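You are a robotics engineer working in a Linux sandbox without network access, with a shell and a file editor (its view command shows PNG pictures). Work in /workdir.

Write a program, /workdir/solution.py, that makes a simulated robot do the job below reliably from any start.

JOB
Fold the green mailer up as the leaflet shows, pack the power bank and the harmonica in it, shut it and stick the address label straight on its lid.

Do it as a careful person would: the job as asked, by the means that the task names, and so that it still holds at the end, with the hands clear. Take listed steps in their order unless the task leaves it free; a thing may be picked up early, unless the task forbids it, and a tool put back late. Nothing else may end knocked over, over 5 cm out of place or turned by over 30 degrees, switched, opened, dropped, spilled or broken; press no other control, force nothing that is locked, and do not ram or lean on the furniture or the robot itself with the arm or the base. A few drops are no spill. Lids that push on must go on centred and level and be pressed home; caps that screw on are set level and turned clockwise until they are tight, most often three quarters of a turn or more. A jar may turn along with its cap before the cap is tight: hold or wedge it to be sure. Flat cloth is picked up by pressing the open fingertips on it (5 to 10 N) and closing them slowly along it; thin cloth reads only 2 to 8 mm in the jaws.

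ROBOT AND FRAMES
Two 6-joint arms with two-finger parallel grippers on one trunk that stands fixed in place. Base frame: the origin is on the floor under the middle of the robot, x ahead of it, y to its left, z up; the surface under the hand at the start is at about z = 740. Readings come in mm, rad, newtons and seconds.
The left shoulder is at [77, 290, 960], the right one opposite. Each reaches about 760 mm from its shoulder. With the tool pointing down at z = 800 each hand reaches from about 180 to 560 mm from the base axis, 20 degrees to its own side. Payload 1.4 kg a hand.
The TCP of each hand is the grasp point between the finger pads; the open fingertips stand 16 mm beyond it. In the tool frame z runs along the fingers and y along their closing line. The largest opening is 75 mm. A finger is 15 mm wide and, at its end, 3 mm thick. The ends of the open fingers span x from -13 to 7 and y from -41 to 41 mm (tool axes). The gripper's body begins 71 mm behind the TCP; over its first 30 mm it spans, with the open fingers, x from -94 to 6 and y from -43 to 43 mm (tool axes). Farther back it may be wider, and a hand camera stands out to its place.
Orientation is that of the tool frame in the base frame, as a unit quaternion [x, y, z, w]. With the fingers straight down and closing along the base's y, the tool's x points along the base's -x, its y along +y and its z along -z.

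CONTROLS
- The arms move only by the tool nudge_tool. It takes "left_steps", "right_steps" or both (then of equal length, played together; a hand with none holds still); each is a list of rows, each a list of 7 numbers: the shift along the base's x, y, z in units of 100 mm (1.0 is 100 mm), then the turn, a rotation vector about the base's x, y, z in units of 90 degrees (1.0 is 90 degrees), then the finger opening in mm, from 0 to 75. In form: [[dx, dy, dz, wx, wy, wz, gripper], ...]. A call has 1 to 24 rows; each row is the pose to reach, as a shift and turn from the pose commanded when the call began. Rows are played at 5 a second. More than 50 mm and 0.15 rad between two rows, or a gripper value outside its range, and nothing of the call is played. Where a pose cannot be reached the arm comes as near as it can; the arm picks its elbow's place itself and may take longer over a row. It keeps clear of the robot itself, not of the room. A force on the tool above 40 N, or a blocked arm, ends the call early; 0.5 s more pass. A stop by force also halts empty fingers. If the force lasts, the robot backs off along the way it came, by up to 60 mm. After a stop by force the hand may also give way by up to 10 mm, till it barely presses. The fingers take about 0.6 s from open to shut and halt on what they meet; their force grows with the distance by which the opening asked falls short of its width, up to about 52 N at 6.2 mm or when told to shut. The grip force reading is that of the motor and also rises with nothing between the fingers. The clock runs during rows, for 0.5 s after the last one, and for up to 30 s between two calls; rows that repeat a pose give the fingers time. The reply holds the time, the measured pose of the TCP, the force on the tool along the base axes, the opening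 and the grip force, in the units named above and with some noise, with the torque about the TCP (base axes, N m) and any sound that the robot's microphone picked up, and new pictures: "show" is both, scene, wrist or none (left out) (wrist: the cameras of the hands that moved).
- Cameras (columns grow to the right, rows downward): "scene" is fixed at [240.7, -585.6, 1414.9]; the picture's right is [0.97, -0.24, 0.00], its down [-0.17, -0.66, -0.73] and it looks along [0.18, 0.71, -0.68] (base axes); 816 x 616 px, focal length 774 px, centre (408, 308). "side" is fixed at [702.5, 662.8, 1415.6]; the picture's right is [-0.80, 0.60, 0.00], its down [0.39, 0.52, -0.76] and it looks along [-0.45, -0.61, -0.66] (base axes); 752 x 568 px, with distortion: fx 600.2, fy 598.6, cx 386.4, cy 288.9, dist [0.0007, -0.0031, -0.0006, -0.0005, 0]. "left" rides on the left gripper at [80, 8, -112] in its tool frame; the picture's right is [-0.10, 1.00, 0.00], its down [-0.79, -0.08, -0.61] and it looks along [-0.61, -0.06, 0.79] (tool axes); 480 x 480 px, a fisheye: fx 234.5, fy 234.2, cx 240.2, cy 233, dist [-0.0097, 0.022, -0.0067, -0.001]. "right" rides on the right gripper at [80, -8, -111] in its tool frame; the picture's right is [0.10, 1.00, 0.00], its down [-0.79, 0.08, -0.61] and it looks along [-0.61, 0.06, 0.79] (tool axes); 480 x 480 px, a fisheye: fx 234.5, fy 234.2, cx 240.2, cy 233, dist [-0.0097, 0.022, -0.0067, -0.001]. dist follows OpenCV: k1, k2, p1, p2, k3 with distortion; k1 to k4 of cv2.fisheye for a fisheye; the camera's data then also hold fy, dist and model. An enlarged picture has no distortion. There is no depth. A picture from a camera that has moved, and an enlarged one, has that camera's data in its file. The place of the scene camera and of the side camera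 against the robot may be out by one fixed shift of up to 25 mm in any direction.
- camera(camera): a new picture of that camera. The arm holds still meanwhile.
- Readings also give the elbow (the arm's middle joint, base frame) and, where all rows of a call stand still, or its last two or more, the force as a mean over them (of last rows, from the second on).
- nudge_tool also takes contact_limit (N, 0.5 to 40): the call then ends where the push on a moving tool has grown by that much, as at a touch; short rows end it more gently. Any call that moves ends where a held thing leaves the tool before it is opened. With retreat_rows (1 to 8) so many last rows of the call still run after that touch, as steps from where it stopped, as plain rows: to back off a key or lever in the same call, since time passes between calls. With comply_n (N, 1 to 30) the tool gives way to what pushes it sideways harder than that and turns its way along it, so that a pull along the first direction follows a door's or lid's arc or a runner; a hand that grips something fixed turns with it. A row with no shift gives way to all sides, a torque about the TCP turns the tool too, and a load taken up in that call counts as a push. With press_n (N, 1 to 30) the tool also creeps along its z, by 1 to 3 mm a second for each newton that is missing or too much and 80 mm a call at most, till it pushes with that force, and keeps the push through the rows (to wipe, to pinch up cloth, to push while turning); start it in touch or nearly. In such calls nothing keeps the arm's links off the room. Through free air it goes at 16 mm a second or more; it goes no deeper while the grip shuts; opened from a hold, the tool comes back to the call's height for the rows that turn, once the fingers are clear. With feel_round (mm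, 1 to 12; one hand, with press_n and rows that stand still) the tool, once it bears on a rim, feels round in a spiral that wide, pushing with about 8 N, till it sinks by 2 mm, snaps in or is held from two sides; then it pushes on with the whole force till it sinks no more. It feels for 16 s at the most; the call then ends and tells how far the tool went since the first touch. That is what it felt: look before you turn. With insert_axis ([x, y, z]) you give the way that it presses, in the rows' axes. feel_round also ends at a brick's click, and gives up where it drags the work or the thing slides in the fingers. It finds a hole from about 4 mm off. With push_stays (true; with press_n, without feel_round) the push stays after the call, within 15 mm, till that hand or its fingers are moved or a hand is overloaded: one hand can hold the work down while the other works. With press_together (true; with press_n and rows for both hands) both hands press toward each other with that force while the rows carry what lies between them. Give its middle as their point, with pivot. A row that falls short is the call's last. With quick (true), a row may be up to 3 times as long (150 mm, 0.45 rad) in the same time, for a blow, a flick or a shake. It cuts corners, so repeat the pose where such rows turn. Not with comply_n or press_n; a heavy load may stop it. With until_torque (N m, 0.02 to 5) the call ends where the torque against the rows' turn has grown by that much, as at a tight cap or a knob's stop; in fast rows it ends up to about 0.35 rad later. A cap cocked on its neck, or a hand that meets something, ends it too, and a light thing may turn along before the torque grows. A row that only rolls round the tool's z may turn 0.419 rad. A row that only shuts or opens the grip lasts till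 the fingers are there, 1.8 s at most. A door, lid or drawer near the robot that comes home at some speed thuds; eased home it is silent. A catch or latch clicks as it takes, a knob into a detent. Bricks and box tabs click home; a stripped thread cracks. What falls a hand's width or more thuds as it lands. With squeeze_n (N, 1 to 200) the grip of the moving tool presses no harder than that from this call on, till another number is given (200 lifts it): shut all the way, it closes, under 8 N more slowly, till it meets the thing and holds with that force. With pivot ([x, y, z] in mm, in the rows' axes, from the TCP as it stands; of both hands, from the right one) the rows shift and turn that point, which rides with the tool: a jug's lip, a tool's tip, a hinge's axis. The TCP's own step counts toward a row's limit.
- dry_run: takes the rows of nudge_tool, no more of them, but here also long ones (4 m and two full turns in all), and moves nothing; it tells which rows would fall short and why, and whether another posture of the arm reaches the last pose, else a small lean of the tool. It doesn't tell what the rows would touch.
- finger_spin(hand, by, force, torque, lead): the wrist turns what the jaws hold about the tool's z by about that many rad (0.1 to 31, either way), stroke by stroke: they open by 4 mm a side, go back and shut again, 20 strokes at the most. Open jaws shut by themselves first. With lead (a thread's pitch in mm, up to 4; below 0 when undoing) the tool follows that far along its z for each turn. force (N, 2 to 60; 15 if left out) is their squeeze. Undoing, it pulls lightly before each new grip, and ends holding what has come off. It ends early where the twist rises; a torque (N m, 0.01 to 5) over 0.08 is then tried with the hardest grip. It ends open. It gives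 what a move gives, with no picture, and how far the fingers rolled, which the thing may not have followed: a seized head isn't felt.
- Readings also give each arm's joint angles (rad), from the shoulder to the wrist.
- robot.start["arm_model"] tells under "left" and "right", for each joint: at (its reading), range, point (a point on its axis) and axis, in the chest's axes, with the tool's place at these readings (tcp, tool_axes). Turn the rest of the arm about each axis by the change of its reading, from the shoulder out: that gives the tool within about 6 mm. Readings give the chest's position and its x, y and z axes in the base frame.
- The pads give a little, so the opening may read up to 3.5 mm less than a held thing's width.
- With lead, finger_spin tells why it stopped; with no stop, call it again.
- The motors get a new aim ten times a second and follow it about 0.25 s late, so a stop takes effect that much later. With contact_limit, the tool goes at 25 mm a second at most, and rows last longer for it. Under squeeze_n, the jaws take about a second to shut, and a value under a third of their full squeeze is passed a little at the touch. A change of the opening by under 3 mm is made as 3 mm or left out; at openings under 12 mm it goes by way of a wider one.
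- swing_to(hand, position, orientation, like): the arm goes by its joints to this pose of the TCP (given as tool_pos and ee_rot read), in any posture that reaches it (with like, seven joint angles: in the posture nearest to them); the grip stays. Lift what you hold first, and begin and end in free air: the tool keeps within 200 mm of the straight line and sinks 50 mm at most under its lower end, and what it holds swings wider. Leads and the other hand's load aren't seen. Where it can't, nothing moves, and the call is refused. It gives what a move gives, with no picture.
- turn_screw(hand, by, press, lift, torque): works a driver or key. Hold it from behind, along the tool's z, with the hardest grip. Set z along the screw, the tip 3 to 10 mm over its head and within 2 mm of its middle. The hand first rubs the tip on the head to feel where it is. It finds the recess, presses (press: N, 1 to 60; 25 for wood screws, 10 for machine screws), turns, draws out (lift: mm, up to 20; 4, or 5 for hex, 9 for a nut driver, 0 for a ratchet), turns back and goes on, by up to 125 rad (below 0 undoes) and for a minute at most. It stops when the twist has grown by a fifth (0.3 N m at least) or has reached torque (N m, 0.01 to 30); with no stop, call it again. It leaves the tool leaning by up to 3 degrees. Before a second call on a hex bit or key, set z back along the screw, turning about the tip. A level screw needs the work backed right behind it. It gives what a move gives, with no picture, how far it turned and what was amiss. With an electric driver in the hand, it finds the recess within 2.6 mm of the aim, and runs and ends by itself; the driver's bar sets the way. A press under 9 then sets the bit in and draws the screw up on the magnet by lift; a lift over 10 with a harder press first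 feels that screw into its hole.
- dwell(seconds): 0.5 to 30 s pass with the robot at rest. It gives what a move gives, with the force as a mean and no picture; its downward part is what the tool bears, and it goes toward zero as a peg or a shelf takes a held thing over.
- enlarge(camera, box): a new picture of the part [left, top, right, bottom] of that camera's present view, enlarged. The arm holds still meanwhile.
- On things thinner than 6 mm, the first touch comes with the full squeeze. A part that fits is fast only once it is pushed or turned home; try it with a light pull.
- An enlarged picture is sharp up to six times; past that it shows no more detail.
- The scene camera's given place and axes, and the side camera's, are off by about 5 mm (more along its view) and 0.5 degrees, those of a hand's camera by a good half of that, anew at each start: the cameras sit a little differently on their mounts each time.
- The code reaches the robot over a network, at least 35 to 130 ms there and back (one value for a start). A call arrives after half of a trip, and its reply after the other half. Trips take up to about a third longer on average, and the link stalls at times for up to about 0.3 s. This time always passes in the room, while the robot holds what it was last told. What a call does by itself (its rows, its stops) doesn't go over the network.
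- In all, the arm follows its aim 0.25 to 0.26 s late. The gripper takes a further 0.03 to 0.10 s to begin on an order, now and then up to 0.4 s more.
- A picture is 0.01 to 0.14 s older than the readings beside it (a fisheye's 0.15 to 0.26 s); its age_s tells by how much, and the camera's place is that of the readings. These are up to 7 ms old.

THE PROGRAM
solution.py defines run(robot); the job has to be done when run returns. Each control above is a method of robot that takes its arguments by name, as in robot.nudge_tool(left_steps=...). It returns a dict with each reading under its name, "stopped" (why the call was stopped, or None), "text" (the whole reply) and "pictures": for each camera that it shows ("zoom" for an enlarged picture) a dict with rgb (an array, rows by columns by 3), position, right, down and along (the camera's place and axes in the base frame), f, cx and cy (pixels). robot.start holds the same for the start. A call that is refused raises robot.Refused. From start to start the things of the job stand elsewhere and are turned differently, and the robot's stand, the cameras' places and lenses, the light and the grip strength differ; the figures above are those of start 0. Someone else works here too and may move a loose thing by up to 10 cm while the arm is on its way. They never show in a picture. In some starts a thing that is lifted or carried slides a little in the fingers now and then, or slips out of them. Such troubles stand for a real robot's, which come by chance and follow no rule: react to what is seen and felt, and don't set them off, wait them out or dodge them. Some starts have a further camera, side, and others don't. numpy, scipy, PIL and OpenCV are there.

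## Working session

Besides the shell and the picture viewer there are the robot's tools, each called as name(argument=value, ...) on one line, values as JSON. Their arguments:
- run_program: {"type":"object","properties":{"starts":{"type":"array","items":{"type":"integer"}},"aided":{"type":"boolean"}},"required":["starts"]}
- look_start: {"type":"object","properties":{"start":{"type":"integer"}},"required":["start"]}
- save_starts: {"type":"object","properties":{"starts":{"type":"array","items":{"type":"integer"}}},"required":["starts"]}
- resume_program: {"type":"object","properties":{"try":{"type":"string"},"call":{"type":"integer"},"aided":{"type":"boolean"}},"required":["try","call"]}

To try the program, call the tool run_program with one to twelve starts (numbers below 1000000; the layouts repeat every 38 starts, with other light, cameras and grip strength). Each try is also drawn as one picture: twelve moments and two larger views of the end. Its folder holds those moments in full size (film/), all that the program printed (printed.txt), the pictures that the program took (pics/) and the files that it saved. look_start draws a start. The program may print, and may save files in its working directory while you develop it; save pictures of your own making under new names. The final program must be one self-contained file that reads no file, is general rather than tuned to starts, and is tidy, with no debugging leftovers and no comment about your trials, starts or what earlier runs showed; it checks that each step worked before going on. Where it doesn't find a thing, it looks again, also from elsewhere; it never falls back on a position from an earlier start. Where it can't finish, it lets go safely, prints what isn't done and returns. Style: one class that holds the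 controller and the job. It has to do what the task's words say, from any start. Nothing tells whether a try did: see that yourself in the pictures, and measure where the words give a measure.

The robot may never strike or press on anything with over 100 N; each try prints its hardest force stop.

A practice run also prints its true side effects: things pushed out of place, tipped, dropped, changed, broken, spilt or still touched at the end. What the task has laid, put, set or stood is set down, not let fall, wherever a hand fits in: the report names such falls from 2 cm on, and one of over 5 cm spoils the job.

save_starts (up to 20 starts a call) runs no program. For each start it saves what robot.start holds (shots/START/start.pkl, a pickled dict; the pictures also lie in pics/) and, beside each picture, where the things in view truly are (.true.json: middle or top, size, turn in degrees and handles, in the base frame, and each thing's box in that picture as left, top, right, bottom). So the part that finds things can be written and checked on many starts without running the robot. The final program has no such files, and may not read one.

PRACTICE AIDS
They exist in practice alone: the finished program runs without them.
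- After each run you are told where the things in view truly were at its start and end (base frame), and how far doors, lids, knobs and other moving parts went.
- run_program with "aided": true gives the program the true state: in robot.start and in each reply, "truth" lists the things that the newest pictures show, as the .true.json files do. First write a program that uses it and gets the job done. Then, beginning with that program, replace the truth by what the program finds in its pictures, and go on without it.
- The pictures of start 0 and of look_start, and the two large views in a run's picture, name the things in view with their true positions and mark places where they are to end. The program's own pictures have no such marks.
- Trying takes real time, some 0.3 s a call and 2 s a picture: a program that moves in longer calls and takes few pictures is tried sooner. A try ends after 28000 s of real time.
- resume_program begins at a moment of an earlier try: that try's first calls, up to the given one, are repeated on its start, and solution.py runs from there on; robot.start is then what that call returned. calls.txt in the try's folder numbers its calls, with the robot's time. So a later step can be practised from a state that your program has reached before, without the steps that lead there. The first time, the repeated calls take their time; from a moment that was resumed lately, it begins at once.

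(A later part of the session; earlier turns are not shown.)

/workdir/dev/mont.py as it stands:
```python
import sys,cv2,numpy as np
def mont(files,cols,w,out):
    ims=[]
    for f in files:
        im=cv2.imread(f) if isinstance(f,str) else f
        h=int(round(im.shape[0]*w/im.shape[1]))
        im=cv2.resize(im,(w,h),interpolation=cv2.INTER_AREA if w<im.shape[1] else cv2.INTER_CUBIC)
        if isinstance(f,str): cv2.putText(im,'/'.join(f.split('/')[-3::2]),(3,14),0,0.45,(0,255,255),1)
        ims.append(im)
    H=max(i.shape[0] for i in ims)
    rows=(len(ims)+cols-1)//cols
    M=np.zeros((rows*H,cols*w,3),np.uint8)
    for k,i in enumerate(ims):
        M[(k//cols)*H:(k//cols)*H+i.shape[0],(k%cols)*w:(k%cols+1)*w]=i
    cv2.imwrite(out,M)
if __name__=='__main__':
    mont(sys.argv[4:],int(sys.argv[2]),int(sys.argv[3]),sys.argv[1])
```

View /workdir/view/b.png

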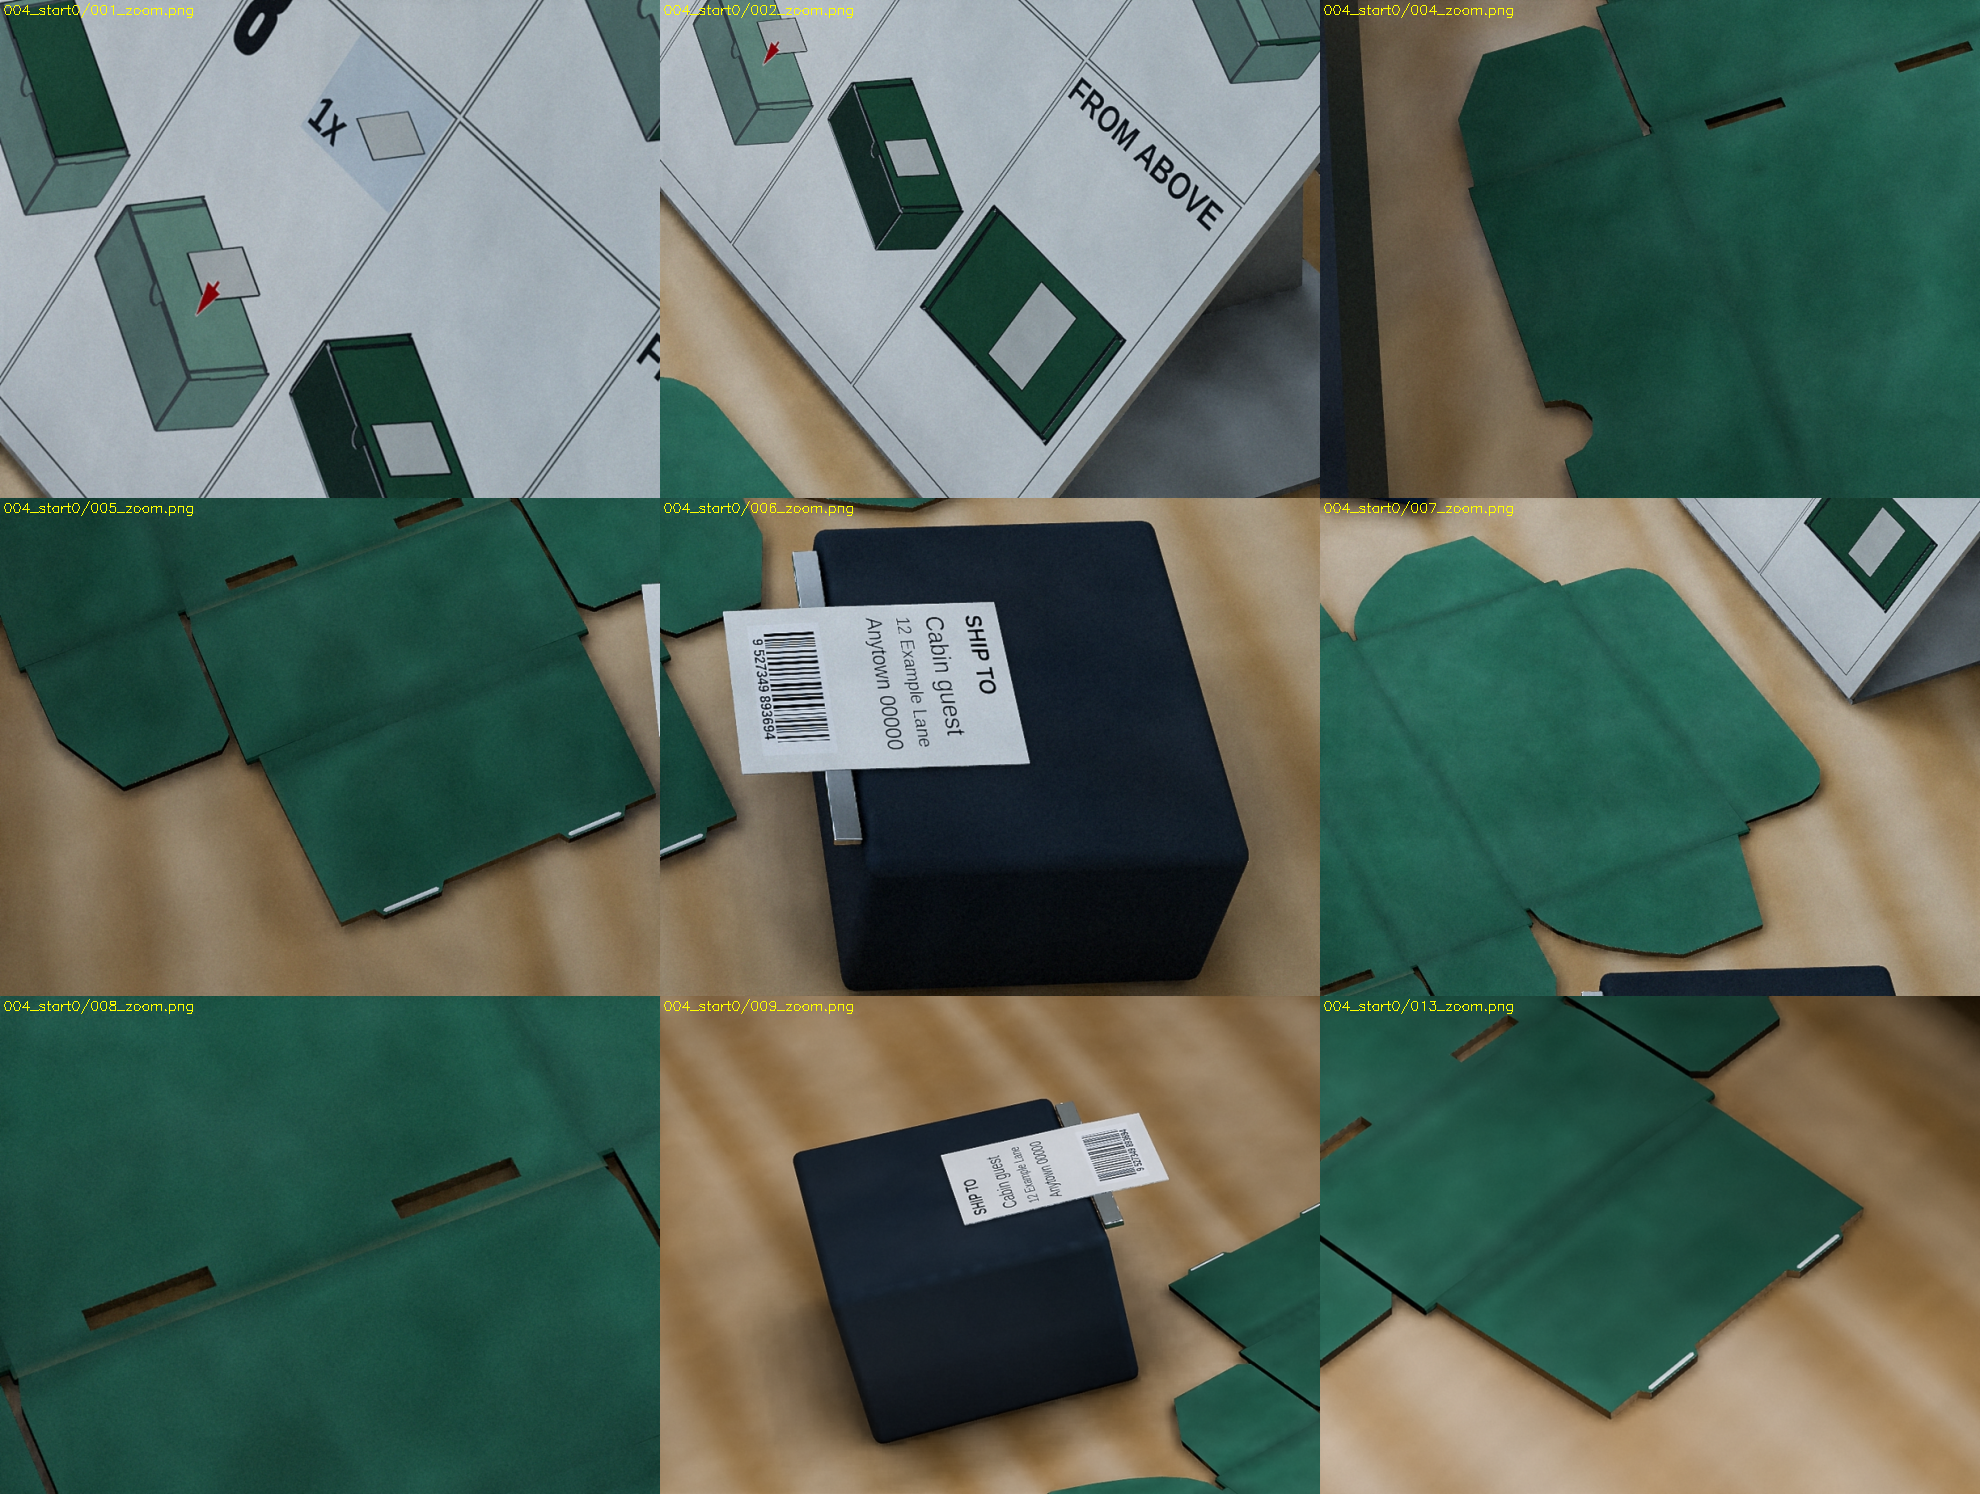

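```bash
cd /workdir; cat > dev/cam.py <<'E'
import cv2,numpy as np,json
def load(path):
    c=json.load(open(path[:-4]+'.json'))
    for k in ('position','right','down','along'): c[k]=np.array(c[k],float)
    c['rgb']=cv2.imread(path)[:,:,::-1].copy()
    return c
def project(c,P):
    P=np.asarray(P,float)
    d=P-c['position']
    x=d@c['right'];y=d@c['down'];z=d@c['along']
    f=c['f'];fy=c.get('fy',f)
    if c.get('model')=='fisheye':
        r=np.hypot(x,y)+1e-9;th=np.arctan2(r,z);k=c['dist']
        td=th*(1+k[0]*th**2+k[1]*th**4+k[2]*th**6+k[3]*th**8)
        return np.stack([c['cx']+f*td*x/r,c['cy']+fy*td*y/r],-1)
    x=x/z;y=y/z
    if c.get('model')=='radial':
        k1,k2,p1,p2,k3=c['dist'];r2=x*x+y*y;g=1+k1*r2+k2*r2*r2+k3*r2**3
        x,y=x*g+2*p1*x*y+p2*(r2+2*x*x),y*g+p1*(r2+2*y*y)+2*p2*x*y
    return np.stack([c['cx']+f*x,c['cy']+fy*y],-1)
def ortho(c,o,ex,ey,xr,yr,s):
    xs=np.arange(xr[0],xr[1],1/s);ys=np.arange(yr[1],yr[0],-1/s)
    X,Y=np.meshgrid(xs,ys)
    P=np.array(o)+X[...,None]*np.array(ex)+Y[...,None]*np.array(ey)
    uv=project(c,P).astype(np.float32)-0.5
    return cv2.remap(c['rgb'],uv[...,0],uv[...,1],cv2.INTER_CUBIC)
def save(p,im): cv2.imwrite(p,im[:,:,::-1] if im.ndim==3 else im)
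E
cat > dev/t1.py <<'E'
from cam import *
a=np.radians(-80.3);ex=[np.cos(a),np.sin(a),0];ey=[-np.sin(a),np.cos(a),0]
c=load('../runs/004_start0/pics/003_zoom.png')
im=ortho(c,[317.3,-29,743],ex,ey,(-250,250),(-140,300),3)
c=load('../runs/004_start0/pics/010_zoom.png')
im2=ortho(c,[317.3,-29,743],ex,ey,(-250,250),(-140,300),3)
save('../view/a.png',im);save('../view/b.png',im2)
E
cd dev; python3 t1.py
```

```text
(no output)
```

View /workdir/view/a.png

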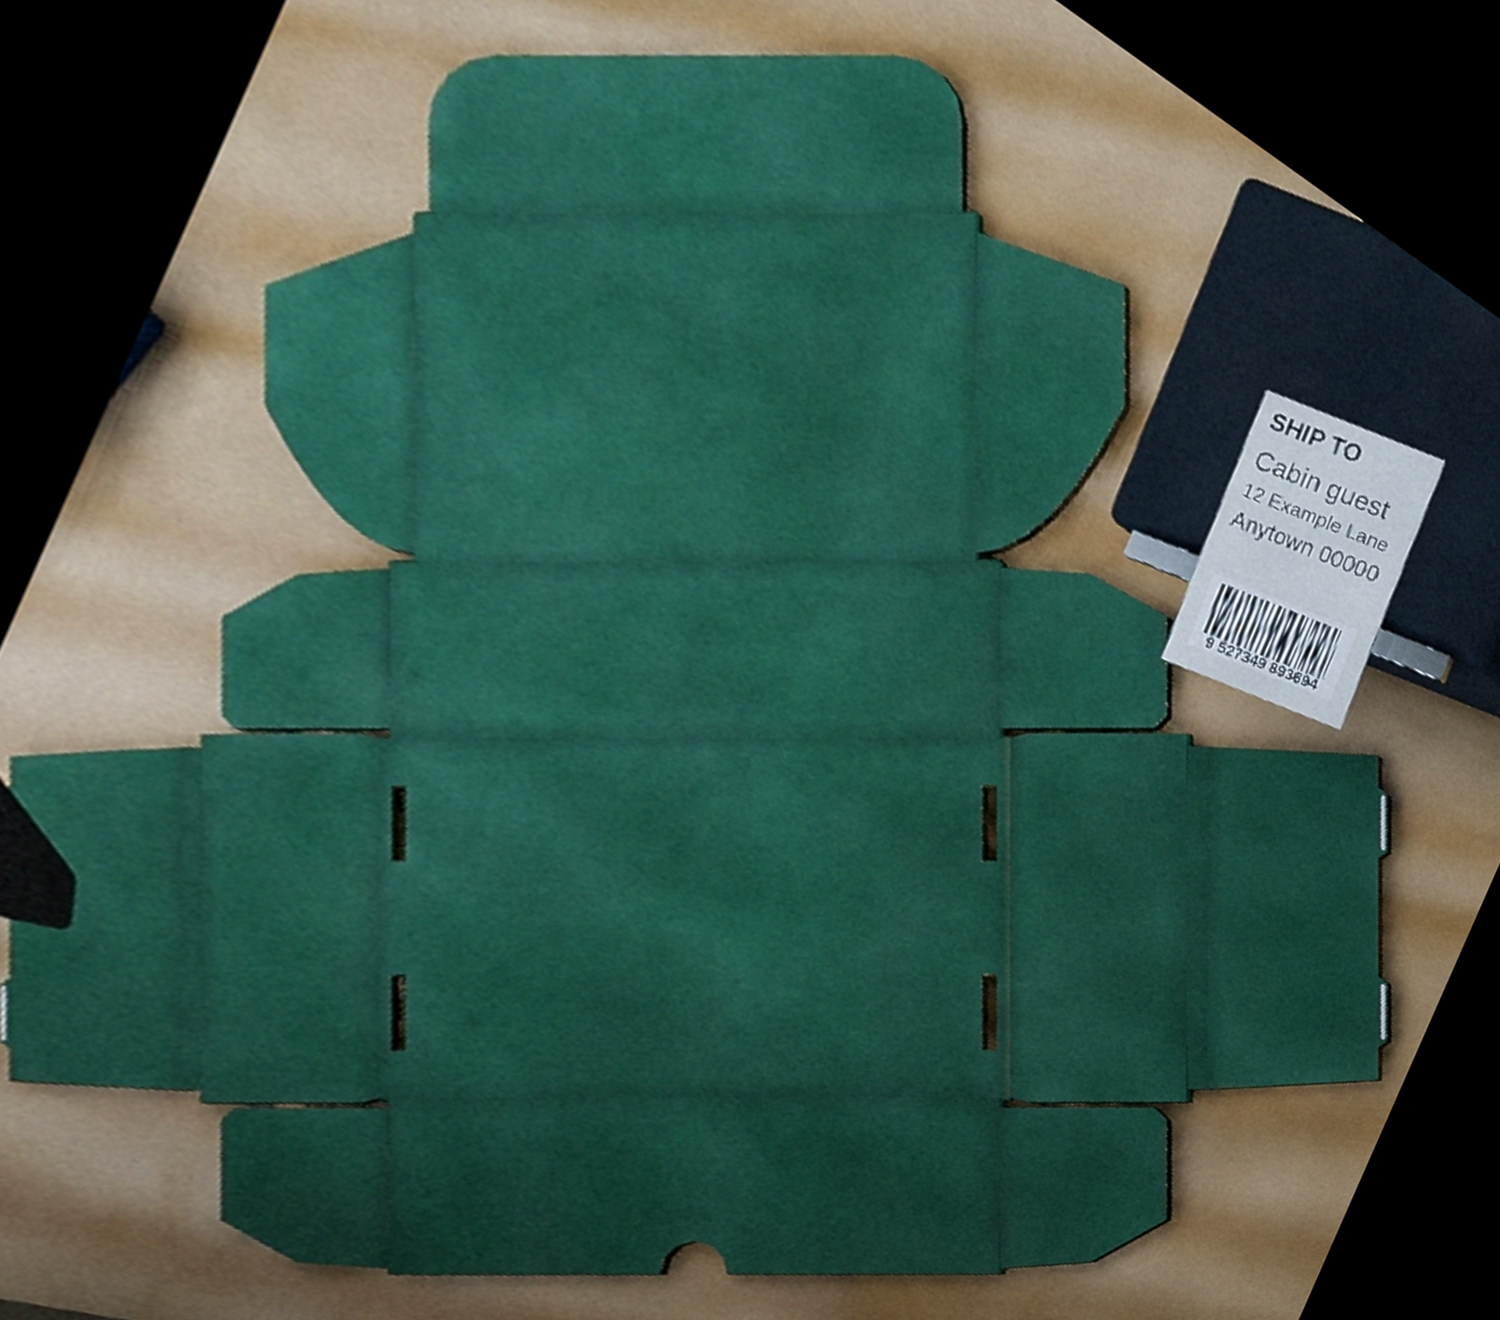

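```bash
cd /workdir
cat > solution.py <<'E'
import numpy as np, pickle, os, sys
from scipy.spatial.transform import Rotation as Rot
DOWN=np.diag([-1.,1,-1])
def R_(yaw=0,pitch=0,roll=0):
    return Rot.from_euler('ZYX',[yaw,pitch,roll],degrees=True).as_matrix()@DOWN
class C:
    def __init__(s,robot):
        s.r=robot;s.last=robot.start;s.log=[]
        s.cmd={h:s.meas(h) for h in('left','right')}
        s.g={'left':75,'right':75}
    def meas(s,h): return np.array(s.last[h+'_tool_pos']),Rot.from_quat(s.last[h+'_ee_rot']).as_matrix()
    def go(s,h,p,R,g=None,step=35,**kw):
        p0,R0=s.cmd[h];p=np.array(p,float)
        if g is not None:s.g[h]=g
        w=Rot.from_matrix(R@R0.T).as_rotvec()
        n=int(max(np.linalg.norm(p-p0)/step,np.linalg.norm(w)/0.12))+1
        n=min(n,24)
        rows=[[*((p-p0)*k/n/100),*(w*k/n/(np.pi/2)),s.g[h]] for k in range(1,n+1)]
        s.last=s.r.nudge_tool(**{h+'_steps':[[float(v) for v in r] for r in rows]},**kw)
        s.cmd[h]=(p,R)
        s.rec(h,s.last)
        if s.last['stopped']:print('STOP',s.last['stopped'])
    def rec(s,h,r):
        d={k:v for k,v in r.items()};d['hand']=h;d['cmd']=s.cmd[h];s.log.append(d)
def run(robot):
    print(os.getcwd(),os.listdir('.'),os.path.exists('/workdir/dev/cam.py'))
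    c=C(robot)
    rng=np.random.default_rng(1)
    for h,sg in(('left',1),('right',-1)):
        o='right' if h=='left' else 'left'
        c.go(o,[280,-sg*380,1000],R_())
        for k in range(22):
            yaw=rng.uniform(-80,80)-sg*30
            p=[rng.uniform(260,420),sg*rng.uniform(-30,150),rng.uniform(860,930)]
            tilt=rng.uniform(0,35) if k%2 else 0
            a=rng.uniform(0,2*np.pi)
            R=Rot.from_rotvec(np.radians(tilt)*np.array([np.cos(a),np.sin(a),0])).as_matrix()@R_(yaw)
            c.go(h,p,R)
            c.last=robot.camera(camera=h);c.rec(h,c.last)
            if k==0: print(c.last['text'])
        c.go(h,[300,sg*100,950],R_())
    pickle.dump((robot.start,c.log),open('log.pkl','wb'))
E
```

```text
(no output)
```

run_program(starts=[0])

```text
start 0: the program ran to its end; ended at 124 s after 92 calls; force stops 0; side effects: none; picture: runs/005_start0/film.png
truly, at the start (base frame, mm): green mailer middle [317.0, -29.0, 741.0], turned -80.0 degrees; power bank middle [453.0, 216.0, 749.0], turned 151.0 degrees; green mailer inside top [321.0, -28.0, 743.0], turned -80.0 degrees; harmonica middle [330.0, 402.0, 749.0], turned 77.0 degrees; address label middle [443.0, -248.0, 815.0], turned -102.0 degrees; green mailer front wall middle [231.0, -44.0, 741.0], turned to 0.0 degrees (shut 90.0, open 0.0); green mailer left wall top middle [289.0, 134.0, 741.0], turned to 0.0 degrees (shut 90.0, open 0.0); green mailer left inner wall middle [284.0, 165.0, 741.0], turned to 0.0 degrees (shut 90.0, open 0.0); green mailer left outer wall middle [295.0, 102.0, 741.0], turned to -0.0 degrees (shut 90.0, open 0.0); green mailer left back ear middle [381.0, 110.0, 741.0], turned to 0.0 degrees (shut 90.0,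 open 0.0); green mailer right front ear middle [253.0, -168.0, 741.0], turned to -0.0 degrees (shut 90.0, open 0.0); green mailer right outer wall middle [340.0, -159.0, 741.0], turned to -0.0 degrees (shut 90.0, open 0.0); green mailer left front ear middle [210.0, 81.0, 741.0], turned to -0.0 degrees (shut 90.0, open 0.0); green mailer back wall middle [404.0, -14.0, 741.0], turned to -0.0 degrees (shut 90.0, open 0.0); green mailer right wall top middle [345.0, -191.0, 741.0], turned to 0.0 degrees (shut 90.0, open 0.0); green mailer right back ear middle [424.0, -138.0, 741.0], turned to 0.0 degrees (shut 90.0, open 0.0)
truly, at the end (base frame, mm): green mailer middle [317.0, -29.0, 741.0], turned -80.0 degrees; power bank middle [453.0, 216.0, 749.0], turned 151.0 degrees; green mailer inside top [321.0, -28.0, 743.0], turned -80.0 degrees; harmonica middle [330.0, 402.0, 749.0], turned 77.0 degrees; address label middle [443.0, -248.0, 815.0], turned -102.0 degrees; green mailer right outer wall middle [340.0, -159.0, 741.0], turned to -0.0 degrees (shut 90.0, open 0.0); green mailer right wall top middle [345.0, -191.0, 741.0], turned to 0.0 degrees (shut 90.0, open 0.0); green mailer right front ear middle [253.0, -168.0, 741.0], turned to -0.0 degrees (shut 90.0, open 0.0); green mailer right inner wall middle [350.0, -223.0, 741.0], turned to 0.0 degrees (shut 90.0, open 0.0); green mailer right back ear middle [424.0, -138.0, 741.0], turned to 0.0 degrees (shut 90.0, open 0.0); green mailer front wall middle [231.0, -44.0, 741.0], turned to 0.0 degrees (shut 90.0, open 0.0); green mailer back wall middle [404.0, -14.0, 741.0], turned to -0.0 degrees (shut 90.0, open 0.0); label feeder middle [483.0, -257.0, 777.0], turned -102.0 degrees; green mailer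 right lid wing middle [509.0, -111.0, 741.0], turned to 0.0 degrees (shut 90.0, open 0.0); green mailer lid middle [489.0, 1.0, 741.0], turned to -0.0 degrees (shut 90.0, open 0.0); green mailer left front ear middle [210.0, 81.0, 741.0], turned to -0.0 degrees (shut 90.0, open 0.0)
truly, parts that move: green mailer front wall turns from 90 (shut) to 0 (open) degrees: 0 at the start, 0 to 0 on the way, 0 at the end; green mailer left wall top turns from 90 (shut) to 0 (open) degrees: 0 at the start, 0 to 0 on the way, 0 at the end; green mailer left inner wall turns from 90 (shut) to 0 (open) degrees: 0 at the start, 0 to 0 on the way, 0 at the end; green mailer left outer wall turns from 90 (shut) to 0 (open) degrees: -0 at the start, -0 to -0 on the way, -0 at the end; green mailer left back ear turns from 90 (shut) to 0 (open) degrees: 0 at the start, 0 to 0 on the way, 0 at the end; green mailer right front ear turns from 90 (shut) to 0 (open) degrees: -0 at the start, -0 to -0 on the way, -0 at the end; green mailer right outer wall turns from 90 (shut) to 0 (open) degrees: -0 at the start, -0 to -0 on the way, -0 at the end; green mailer left front ear turns from 90 (shut) to 0 (open) degrees: -0 at the start, -0 to -0 on the way, -0 at the end
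/workdir/runs/005_start0 ['.link', 'solution.py', 'printed.txt', 'pics'] True
taken
taken
```

```bash
cd /workdir; ls runs; ls runs/005*; head -c 600 runs/005*/printed.txt
```

```text
003_start0
004_start0
005_start0
calls.txt
film
film.png
log.pkl
pics
printed.txt
solution.py
/workdir/runs/005_start0 ['.link', 'solution.py', 'printed.txt', 'pics'] True
taken
taken
```

```bash
cd /workdir; python3 dev/mont.py view/b.png 4 400 $(ls runs/005_start0/pics/0[0-9][0-9]_{left,right}.png | sed -n '3p;5p;8p;12p;28p;31p;35p;40p'); python3 - <<'E'
import pickle,numpy as np
from scipy.spatial.transform import Rotation as Rot
st,log=pickle.load(open('runs/005_start0/log.pkl','rb'))
print([k for k in log[2].keys()])
for d in log[:30]:
    if d.get('pictures'): continue
    h=d['hand'];p,R=d['cmd']
    print(h,np.round(p),np.round(np.array(d[h+'_tool_pos'])-p,1),np.round(np.degrees(Rot.from_matrix(Rot.from_quat(d[h+'_ee_rot']).as_matrix()@R.T).as_rotvec()),1),d[h+'_contact_force'],d[h+'_joint angles'])
print(log[3]['text'])
E
```

```text
['stopped', 'text', 'taken', 'pictures', 'hand', 'cmd']
right [ 280. -380. 1000.] [-6.5  0.8 -1.7] [-1.1  0.6 -2.2] [-6.0, 2.4, -5.4] [-0.29, -0.003, 0.0, 1.759, 1.391, 1.593, -0.253]
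left [412.  -4. 926.] [-15.1  29.1  17. ] [-1.1 -2.7  6.8] [-10.0, 7.7, -4.8] [0.661, 0.852, 0.0, 0.754, 1.489, 1.587, 0.29]
left [392.  44. 898.] [-29.9  32.4   7.5] [2.1 1.8 6.9] [7.1, -6.5, 1.2] [0.642, 0.644, 0.0, 1.274, 1.262, 1.588, 0.023]
left [313. 112. 881.] [-27.3  35.3  11.7] [2.2 1.5 3.5] [4.3, -4.3, 0.9] [0.571, 0.26, 0.0, 1.89, 1.035, 1.588, 0.216]
left [324.   7. 878.] [-15.6  30.5  15.7] [ 1.8 -2.3  6.8] [-8.1, 6.7, -1.2] [0.735, 0.742, 0.0, 1.206, 1.426, 1.229, -0.728]
left [417. 143. 911.] [-26.5  26.9   5.2] [-0.7  2.5  3.8] [8.5, -3.4, 1.0] [0.377, 0.545, 0.0, 1.389, 1.241, 1.543, -0.122]
left [286. 145. 896.] [-26.9  31.2  12.5] [0.3 2.2 7.1] [5.0, -4.0, 1.5] [0.616, 0.016, 0.0, 2.091, 0.998, 1.546, -0.405]
left [358. 135. 863.] [-32.3  29.1  16.3] [-0.2  0.7  3.1] [-6.4, 1.7, 0.3] [0.375, 0.305, 0.0, 1.883, 0.963, 1.562, 0.677]
left [270.  85. 920.] [-18.1  31.2  12.2] [ 1.9 -2.6  6.6] [-6.1, 5.0, -1.6] [0.621, 0.37, 0.0, 1.663, 1.349, 1.368, 0.082]
left [342.  62. 913.] [-28.7  29.2   7.9] [0.5 2.5 3.4] [5.9, -3.7, 0.0] [0.565, 0.346, 0.0, 1.662, 1.175, 1.553, 1.049]
left [369. 112. 873.] [-23.7  20.4  20.4] [ 0.5 -7.4  5.6] [-9.9, 3.9, -0.7] [0.422, 0.726, 0.0, 1.286, 1.503, 1.56, 0.899]
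left [397. 125. 921.] [-27.6  26.8  13.5] [-0.8  4.5  7.5] [8.1, -5.1, 2.3] [0.531, 0.419, 0.0, 1.496, 1.285, 1.515, -1.031]
left [261.  86. 910.] [-16.8  24.   14.3] [-1.   0.3  6. ] [5.7, -1.9, 0.5] [0.618, 0.419, 0.0, 1.656, 1.388, 1.154, -0.506]
left [362. 115. 927.] [-41.4  22.9   7.8] [-3.2  6.9  7. ] [0.1, -2.5, -3.0] [0.578, 0.34, 0.0, 1.606, 1.258, 1.456, -0.625]
left [403.  46. 901.] [-34.8  29.2  22.9] [-5.1  0.1  4.2] [-6.9, 6.6, -2.4] [0.588, 0.55, 0.0, 1.337, 1.19, 1.503, 0.091]
left [392. 129. 906.] [-31.2  19.3  13.4] [-0.6 -2.5  4.5] [6.7, -3.0, 1.2] [0.353, 0.3, 0.0, 1.716, 1.082, 1.576, 1.079]
t: 5.4
left_tool_pos: [362.5, 76.1, 906.0]
left_ee_rot: [0.304, 0.952, 0.015, -0.014]
left_contact_force: [7.1, -6.5, 1.2]
left_ft_torque: [0.09, 0.06, 0.06]
left_opening: 75.0
left_grip_force: 0.2
left_joint angles: [0.642, 0.644, 0.0, 1.274, 1.262, 1.588, 0.023]
left_elbow: [202.9, 193.1, 1171.1]
right_tool_pos: [274.3, -380.1, 998.8]
right_ee_rot: [0.008, 1.0, -0.009, -0.003]
right_contact_force: [-6.0, 1.8, -3.8]
right_ft_torque: [-0.15, 0.03, -0.08]
right_opening: 75.0
right_grip_force: 0.1
right_joint angles: [-0.291, -0.002, 0.0, 1.754, 1.391, 1.588, -0.278]
right_elbow: [78.8, -306.2, 1223.9]
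left joints allow a turn about the tool's z of: [2.094, -2.094]
chest position: [-0.1, -0.1, 959.9]
chest axes: [[1.0, 0.0, 0.0], [0.0, 1.0, 0.0], [0.0, 0.0, 1.0]]
```

View /workdir/view/b.png

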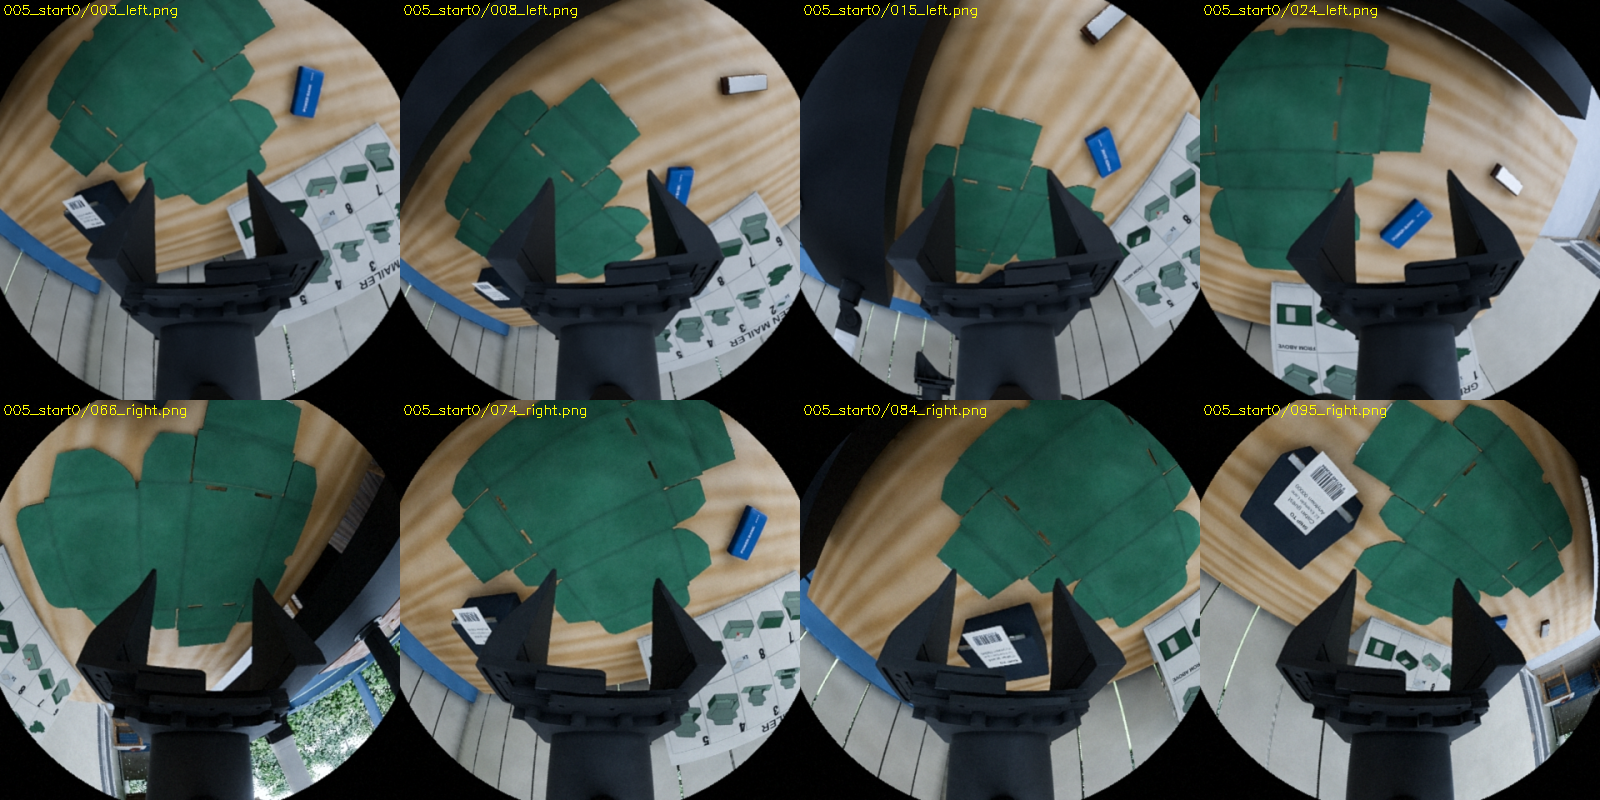

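```bash
cd /workdir/dev; cat > kin.py <<'E'
import numpy as np
from scipy.spatial.transform import Rotation as Rot
def rot(w):
    w=np.asarray(w,float);t=np.sqrt(w@w)
    if t<1e-12:return np.eye(3)
    x,y,z=w/t;K=np.array([[0,-z,y],[z,0,-x],[-y,x,0]])
    return np.eye(3)+np.sin(t)*K+(1-np.cos(t))*K@K
def rv(R): return Rot.from_matrix(R).as_rotvec()
J6=[0,1,3,4,5,6]
class Kin:
    def __init__(s,start,h):
        m=start['arm_model'][h]
        s.at=np.array(m['at'])[J6];s.lim=np.array(m['range'])[J6]
        s.pt=np.array(m['point'])[J6]+np.array([0,0,960.]);s.ax=np.array(m['axis'])[J6]
        s.ax/=np.linalg.norm(s.ax,axis=1)[:,None]
        s.p=np.array(m['tcp'])+np.array([0,0,960.]);s.R=Rot.from_matrix(np.array(m['tool_axes']).T).as_matrix()
    def chain(s,q):
        R=np.eye(3);t=np.zeros(3);P=[];A=[];F=[]
        for i in range(6):
            P.append(R@s.pt[i]+t);A.append(R@s.ax[i])
            Ri=rot(s.ax[i]*(q[i]-s.at[i]))
            t=t+R@(s.pt[i]-Ri@s.pt[i]);R=R@Ri;F.append((R,t))
        return R@s.p+t,R@s.R,np.array(P),np.array(A),F
    def fk(s,q): return s.chain(q)[:2]
    def jac(s,q):
        p,R,P,A,_=s.chain(q)
        return p,R,np.vstack([np.cross(A,p-P).T,A.T])
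    def ik(s,p,R,q0,it=40):
        q=np.array(q0,float);W=np.array([1,1,1,150,150,150.])
        for _ in range(it):
            pp,RR,J=s.jac(q)
            e=np.r_[p-pp,rv(R@RR.T)]*W
            if np.linalg.norm(e)<0.05:break
            J=J*W[:,None]
            dq=np.linalg.solve(J.T@J+25*np.eye(6),J.T@e)
            dq*=min(1,0.4/max(abs(dq).max(),1e-9))
            q=np.clip(q+dq,s.lim[:,0],s.lim[:,1])
        return q,np.linalg.norm(e)
E
cat > flat.py <<'E'
import numpy as np,cv2
from cam import project
from kin import rot,rv
from scipy.ndimage import map_coordinates
HALF=[(0,-107.3),(5,-108.5),(8.7,-112.3),(10,-117.5),(101.7,-117.5),(101.7,-115.7),(133,-113.5),(157,-100),(157,-66),None,
(163,-61),(163,-56.8),(226.5,-53.5),(226.5,-42),None,(226.5,-20),(226.5,20),None,(226.5,42),(226.5,53.5),(163,56.8),(163,61),None,
(157,66),(157,100),(133,113.5),(101.7,115.7),None,(101,123),(112,130.5),(122,141),(132,155),(142.3,171),(142.3,210),(93.3,226.5),None,(88,234),(88,266),(85,276),(78,283),(67,286),(0,286)]
def samples(step=6):
    P=[];N=[];ID=[]
    for sg in(1,-1):
        for k,(a,b) in enumerate(zip(HALF,HALF[1:])):
            if a is None or b is None:continue
            a=np.array(a,float);b=np.array(b,float);L=np.linalg.norm(b-a)
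            if L<8:continue
            n=max(1,int((L-4)/step));t=(b-a)/L
            for u in (np.arange(n)+.5)/n:
                p=a+t*(2+(L-4)*u);P.append([sg*p[0],p[1],0]);N.append([sg*t[1],-t[0],0]);ID.append(k)
    return np.array(P),np.array(N),np.array(ID)
def green(rgb):
    f=rgb.astype(np.float32)
    return f[...,1]-f[...,0]
def moved(c,x):
    d=dict(c);R=rot(x[3:]);d['position']=c['position']+x[:3]
    for k in('right','down','along'):d[k]=R@c[k]
    return d
def fit(c,P,N,reach=(30,20,12,8,5,3,3,2.5,2.5)):
    G=cv2.GaussianBlur(green(c['rgb']),(0,0),0.7);x=np.zeros(6)
    lum=c['rgb'].astype(np.float32).mean(2)
    f=c['rgb'].astype(np.float32);isg=((f[...,1]-f[...,0])/(f[...,1]+f[...,0]+10)>0.2)&(f[...,1]>f[...,2]*.95)
    for r in reach:
        cc=moved(c,x);uv=project(cc,P)
        T=np.cross([0,0,1],N);t=project(cc,P+T)-uv;t/=np.linalg.norm(t,axis=1)[:,None]
        n=np.stack([t[:,1],-t[:,0]],1);n*=np.sign(((project(cc,P+N)-uv)*n).sum(1))[:,None]
        s=np.arange(-r-1,r+1.01,0.5)
        q=uv[:,None]+s[None,:,None]*n[:,None]-0.5
        pr=map_coordinates(G,[q[...,1],q[...,0]],order=1,cval=0)
        gr=pr[:,:-2]-pr[:,2:]
        k=np.argmax(gr[:,1:-1]*(1-0.3*abs(s[2:-2])/r),1)+1;i=np.arange(len(P))
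        a,b,d=gr[i,k-1],gr[i,k],gr[i,k+1]
        off=s[k+1]+0.5*np.clip(0.5*(a-d)/np.minimum(a-2*b+d,-1e-6),-1,1)
        e=uv+off[:,None]*n
        o=e+3*n-.5;inn=e-2.5*n-.5
        ok=(b>8)&(map_coordinates(lum,[o[:,1],o[:,0]],order=1)>65)&(map_coordinates(isg.astype(float),[inn[:,1],inn[:,0]],order=1)>.5)
        for _ in range(4):
            f0=((project(moved(c,x),P)-e)*n).sum(1)
            J=np.stack([(((project(moved(c,x+h),P)-e)*n).sum(1)-f0)/h.sum() for h in np.diag([.1,.1,.1,1e-4,1e-4,1e-4])],1)
            w=ok/(1+(f0/max(0.4,r/5))**2)
            pri=np.diag(1/np.array([20,20,20,.1,.1,.1])**2)
            x-=np.linalg.solve((J.T*w)@J+pri,(J.T*w)@f0+pri@x)
    good=ok&(abs(f0)<1)
    return x,good,f0,e,n
E
cat > t2.py <<'E'
import pickle,numpy as np
from flat import *;from kin import *;from cam import save
st,log=pickle.load(open('../runs/005_start0/log.pkl','rb'))
print(log[1]['text'][:200],'...',log[1]['text'][-420:])
K={h:Kin(st,h) for h in('left','right')}
P,N,ID=samples()
a=np.radians(-80.3);Rb=rot([0,0,a]);P=P@Rb.T+[317.3,-29,743];N=N@Rb.T
out=[];res={}
for d0,d in zip(log,log[1:]):
    if not d.get('pictures'):continue
    h=d['hand'];c=d['pictures'][h]
    q=np.array(d0[h+'_joint angles'])[J6];p,R=K[h].fk(q)
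    pm=np.array(d0[h+'_tool_pos']);Rm=Rot.from_quat(d0[h+'_ee_rot']).as_matrix()
    x,good,f0,e,n=fit(c,P,N)
    tcp=c['position']+x[:3]+rot(x[3:])@(pm-c['position'])
    print(h[0],np.round(p-pm,1),np.round(Rm.T@(c['position']-pm),1),good.sum(),round(f0[good].std(),2),'dtcp',np.round(tcp-pm,1),'drot',np.round(np.degrees(x[3:]),1))
    out.append((h,q,c,x,good,e,n,pm,Rm,d0))
pickle.dump(out,open('fits005.pkl','wb'))
E
python3 t2.py
```

```text
t: 4.2
left_tool_pos: [397.0, 25.0, 943.4]
left_ee_rot: [0.185, 0.982, -0.004, 0.025]
left_contact_force: [-10.0, 7.7, -4.8]
left_ft_torque: [0.02, -0.16, 0.07]
left_opening: 75.0
left_grip_force: 0.0 ... : [0.008, 1.0, -0.009, -0.003]
right_contact_force: [-5.9, 2.6, -4.5]
right_ft_torque: [-0.15, 0.01, -0.07]
right_opening: 75.0
right_grip_force: 0.1
right_joint angles: [-0.291, -0.002, 0.0, 1.754, 1.391, 1.588, -0.278]
right_elbow: [78.8, -306.2, 1223.9]
left joints allow a turn about the tool's z of: [2.443, -1.745]
chest position: [-0.1, -0.1, 959.9]
chest axes: [[1.0, 0.0, 0.0], [0.0, 1.0, 0.0], [0.0, 0.0, 1.0]]
l [ 0.1  0.3 -0.4] [  80.4    8.6 -111.8] 149 0.27 dtcp [3.1 4.2 7.9] drot [ 1.2 -2.4 -0.5]
l [-0.1  0.1 -0.2] [  79.2    9.3 -109.8] 149 0.26 dtcp [-4.9  2.6  7.4] drot [ 3.  -0.1 -0.8]
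l [ 0.1  0.  -0. ] [  79.7    8.  -110.3] 149 0.23 dtcp [1.4 1.6 5.1] drot [ 2.5 -0.3 -5.3]
l [-0.  -0.1 -0.4] [  80.6    8.2 -111.7] 130 0.34 dtcp [ 8.5  6.8 -0.6] drot [ 1.3 -3.7  0.2]
l [ 0.4 -0.2  0.1] [  80.1    8.  -111.2] 172 0.25 dtcp [-5.4  0.   3.2] drot [ 0.8  0.7 -5.5]
l [-0.2 -0.2 -0.2] [  80.3    8.5 -110.8] 100 0.27 dtcp [4.4 8.4 4.3] drot [ 2.3 -1.  -0.2]
l [ 0.2 -0.1  0.1] [  79.7    7.5 -111.2] 116 0.23 dtcp [-6.7  3.7  4.4] drot [ 1.6 -0.5 -5.9]
l [ 0.2  0.4 -0.2] [  80.8    8.7 -111.6] 72 0.15 dtcp [8.3 6.8 0.4] drot [ 1.5 -2.8 -0.4]
l [-0.3  0.  -0.1] [  79.7    7.6 -110.8] 167 0.29 dtcp [-8.9  3.1  4.1] drot [ 0.9  0.7 -6.2]
l [ 0.1 -0.1 -0.1] [  79.8    8.4 -111.5] 108 0.27 dtcp [-0.1 -1.1  1. ] drot [ 0.7 -1.6 -2.6]
l [-0.2 -0.3 -0.3] [  80.4    8.3 -110.9] 147 0.3 dtcp [3.6 6.2 5.3] drot [ 2.5 -1.5 -0.9]
l [0.1 0.  0.1] [  80.4    8.  -111.2] 142 0.27 dtcp [ 7.   9.8 -1.5] drot [ 0.9 -3.2 -4.3]
l [ 0.1 -0.2  0.2] [  80.3    8.8 -111.2] 147 0.3 dtcp [-8.6  3.1  2.7] drot [ 1.3  1.6 -1.8]
l [ 0.4  0.5 -0.3] [  80.3    7.7 -111. ] 168 0.27 dtcp [-0.8 10.2  5.9] drot [ 2.2 -1.1 -5.6]
l [-0.1 -0.   0.1] [  79.5    8.  -111.1] 123 0.32 dtcp [-6.1  0.2  3.5] drot [ 1.5 -0.1 -3.7]
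l [ 0.   0.1 -0. ] [  80.2    8.5 -111.4] 112 0.24 dtcp [4.1 2.2 3.8] drot [ 0.3 -2.1 -1.5]
l [ 0.2 -0.1  0.4] [  80.     9.2 -110.9] 107 0.22 dtcp [-1.4  9.9  3. ] drot [ 3.4 -0.8  0.5]
l [ 0.1  0.  -0.1] [  80.7    8.2 -111.1] 119 0.27 dtcp [ 8.4  7.5 -0.1] drot [ 2.2 -3.   0.6]
l [-0.  -0.1  0. ] [  79.9    8.  -111.2] 172 0.29 dtcp [-5.  -0.   2.5] drot [ 1.  -1.4 -6. ]
l [ 0.3  0.1 -0. ] [  80.1    8.5 -112. ] 151 0.33 dtcp [2.2 1.4 3.8] drot [ 0.1 -3.1 -4.4]
l [-0.3  0.1 -0.4] [  79.7    8.6 -110.9] 147 0.24 dtcp [2.1 9.6 0.8] drot [ 2.7 -0.9  0.5]
l [-0.3 -0.2 -0.4] [  80.4    9.1 -110.5] 170 0.25 dtcp [-4.   7.6  2.2] drot [ 3.6 -0.7  1. ]
r [-0.1  0.1  0.4] [  80.2   -7.8 -112.8] 134 0.33 dtcp [ 10.4 -12.6  -2.2] drot [-0.1  0.8  0.4]
r [-0.1  0.1  0.4] [  79.7   -7.2 -112.9] 145 0.29 dtcp [ -1.2 -10.7  -3.6] drot [-1.1  2.6  4.3]
r [0.2 0.1 0.1] [  80.3   -8.5 -113. ] 149 0.27 dtcp [ 8.6 -1.6 -5.6] drot [-0.1  0.9  2.1]
r [-0.1 -0.3  0. ] [  79.7   -6.2 -112.8] 147 0.29 dtcp [16.  -5.8 -4.4] drot [ 0.4 -1.4  3.5]
r [ 0.1 -0.2 -0. ] [  80.    -7.6 -112.9] 136 0.31 dtcp [-4.1 -7.8 -3.4] drot [0.3 1.8 4.2]
r [0.  0.4 0.1] [  79.7   -9.  -112.8] 128 0.22 dtcp [  3.4 -10.6  -5.1] drot [-0.6  1.6  0.9]
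r [0.1 0.1 0.1] [  80.3   -7.3 -113. ] 141 0.26 dtcp [  1.4 -10.7  -3.9] drot [-0.3  0.7  4.8]
r [-0.1  0.4 -0. ] [  80.4   -8.4 -112.4] 97 0.24 dtcp [ 6.2 -7.5 -3.7] drot [-0.5  2.1  1. ]
r [ 0.  -0.2  0.1] [  79.9   -7.1 -112.4] 140 0.28 dtcp [ -1.7 -13.3  -2.5] drot [-0.9  2.2  4.6]
r [-0.7 -0.3 -0.1] [  80.7   -8.7 -113. ] 142 0.29 dtcp [ 9.  -6.7 -4. ] drot [0.1 1.2 0.7]
r [0.4 0.  0. ] [  80.3   -7.5 -112.6] 111 0.23 dtcp [-5.3 -7.5 -3.2] drot [-0.4  2.1  4.7]
r [0.2 0.4 0.1] [  80.2   -8.4 -112.9] 116 0.22 dtcp [  2.9 -10.8  -5.7] drot [-0.7  1.3  0.9]
r [-0.5 -0.4 -0.8] [  80.9   -8.  -113.6] 142 0.3 dtcp [ 6.  -7.1 -4.6] drot [0.8 0.  4.4]
r [ 0.1 -0.3 -0.2] [  80.1   -8.4 -113.8] 144 0.31 dtcp [ 4.2 -4.9 -6. ] drot [0.2 1.5 2.8]
r [ 0.1 -0.1  0.3] [  79.7   -6.7 -112.5] 135 0.32 dtcp [-5.  -8.2 -2.7] drot [-1.7  2.4  4.8]
r [-0.  -0.   0.1] [  80.    -8.9 -113. ] 163 0.29 dtcp [ 3.1 -6.9 -4.9] drot [-0.2  1.   0.5]
r [0.2 0.  0.2] [  80.2   -7.2 -112.8] 141 0.3 dtcp [-0.5 -9.2 -4.3] drot [-0.3  1.2  5.2]
r [-0.1  0.4  0.1] [  80.4   -9.5 -114.1] 144 0.32 dtcp [ 9.4 -3.7 -5. ] drot [0.1 1.3 1.8]
r [ 0.4 -0.3 -0.1] [  80.    -7.5 -113. ] 136 0.3 dtcp [ -4.5 -10.1  -5.8] drot [-1.6  1.9  4.8]
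r [-0.1  0.  -0. ] [  80.5   -8.  -112.9] 152 0.3 dtcp [10.3 -8.4 -5.5] drot [-0.2  0.7  0.4]
r [-0.2  0.4 -0. ] [  80.2   -7.8 -113.3] 153 0.22 dtcp [ 4.6 -3.1 -6.5] drot [0.9 0.6 3.7]
r [-0.2 -0.1  0.3] [  80.5   -7.9 -112.9] 126 0.21 dtcp [ 5.9 -6.1 -4.8] drot [0.9 0.8 1.5]
```

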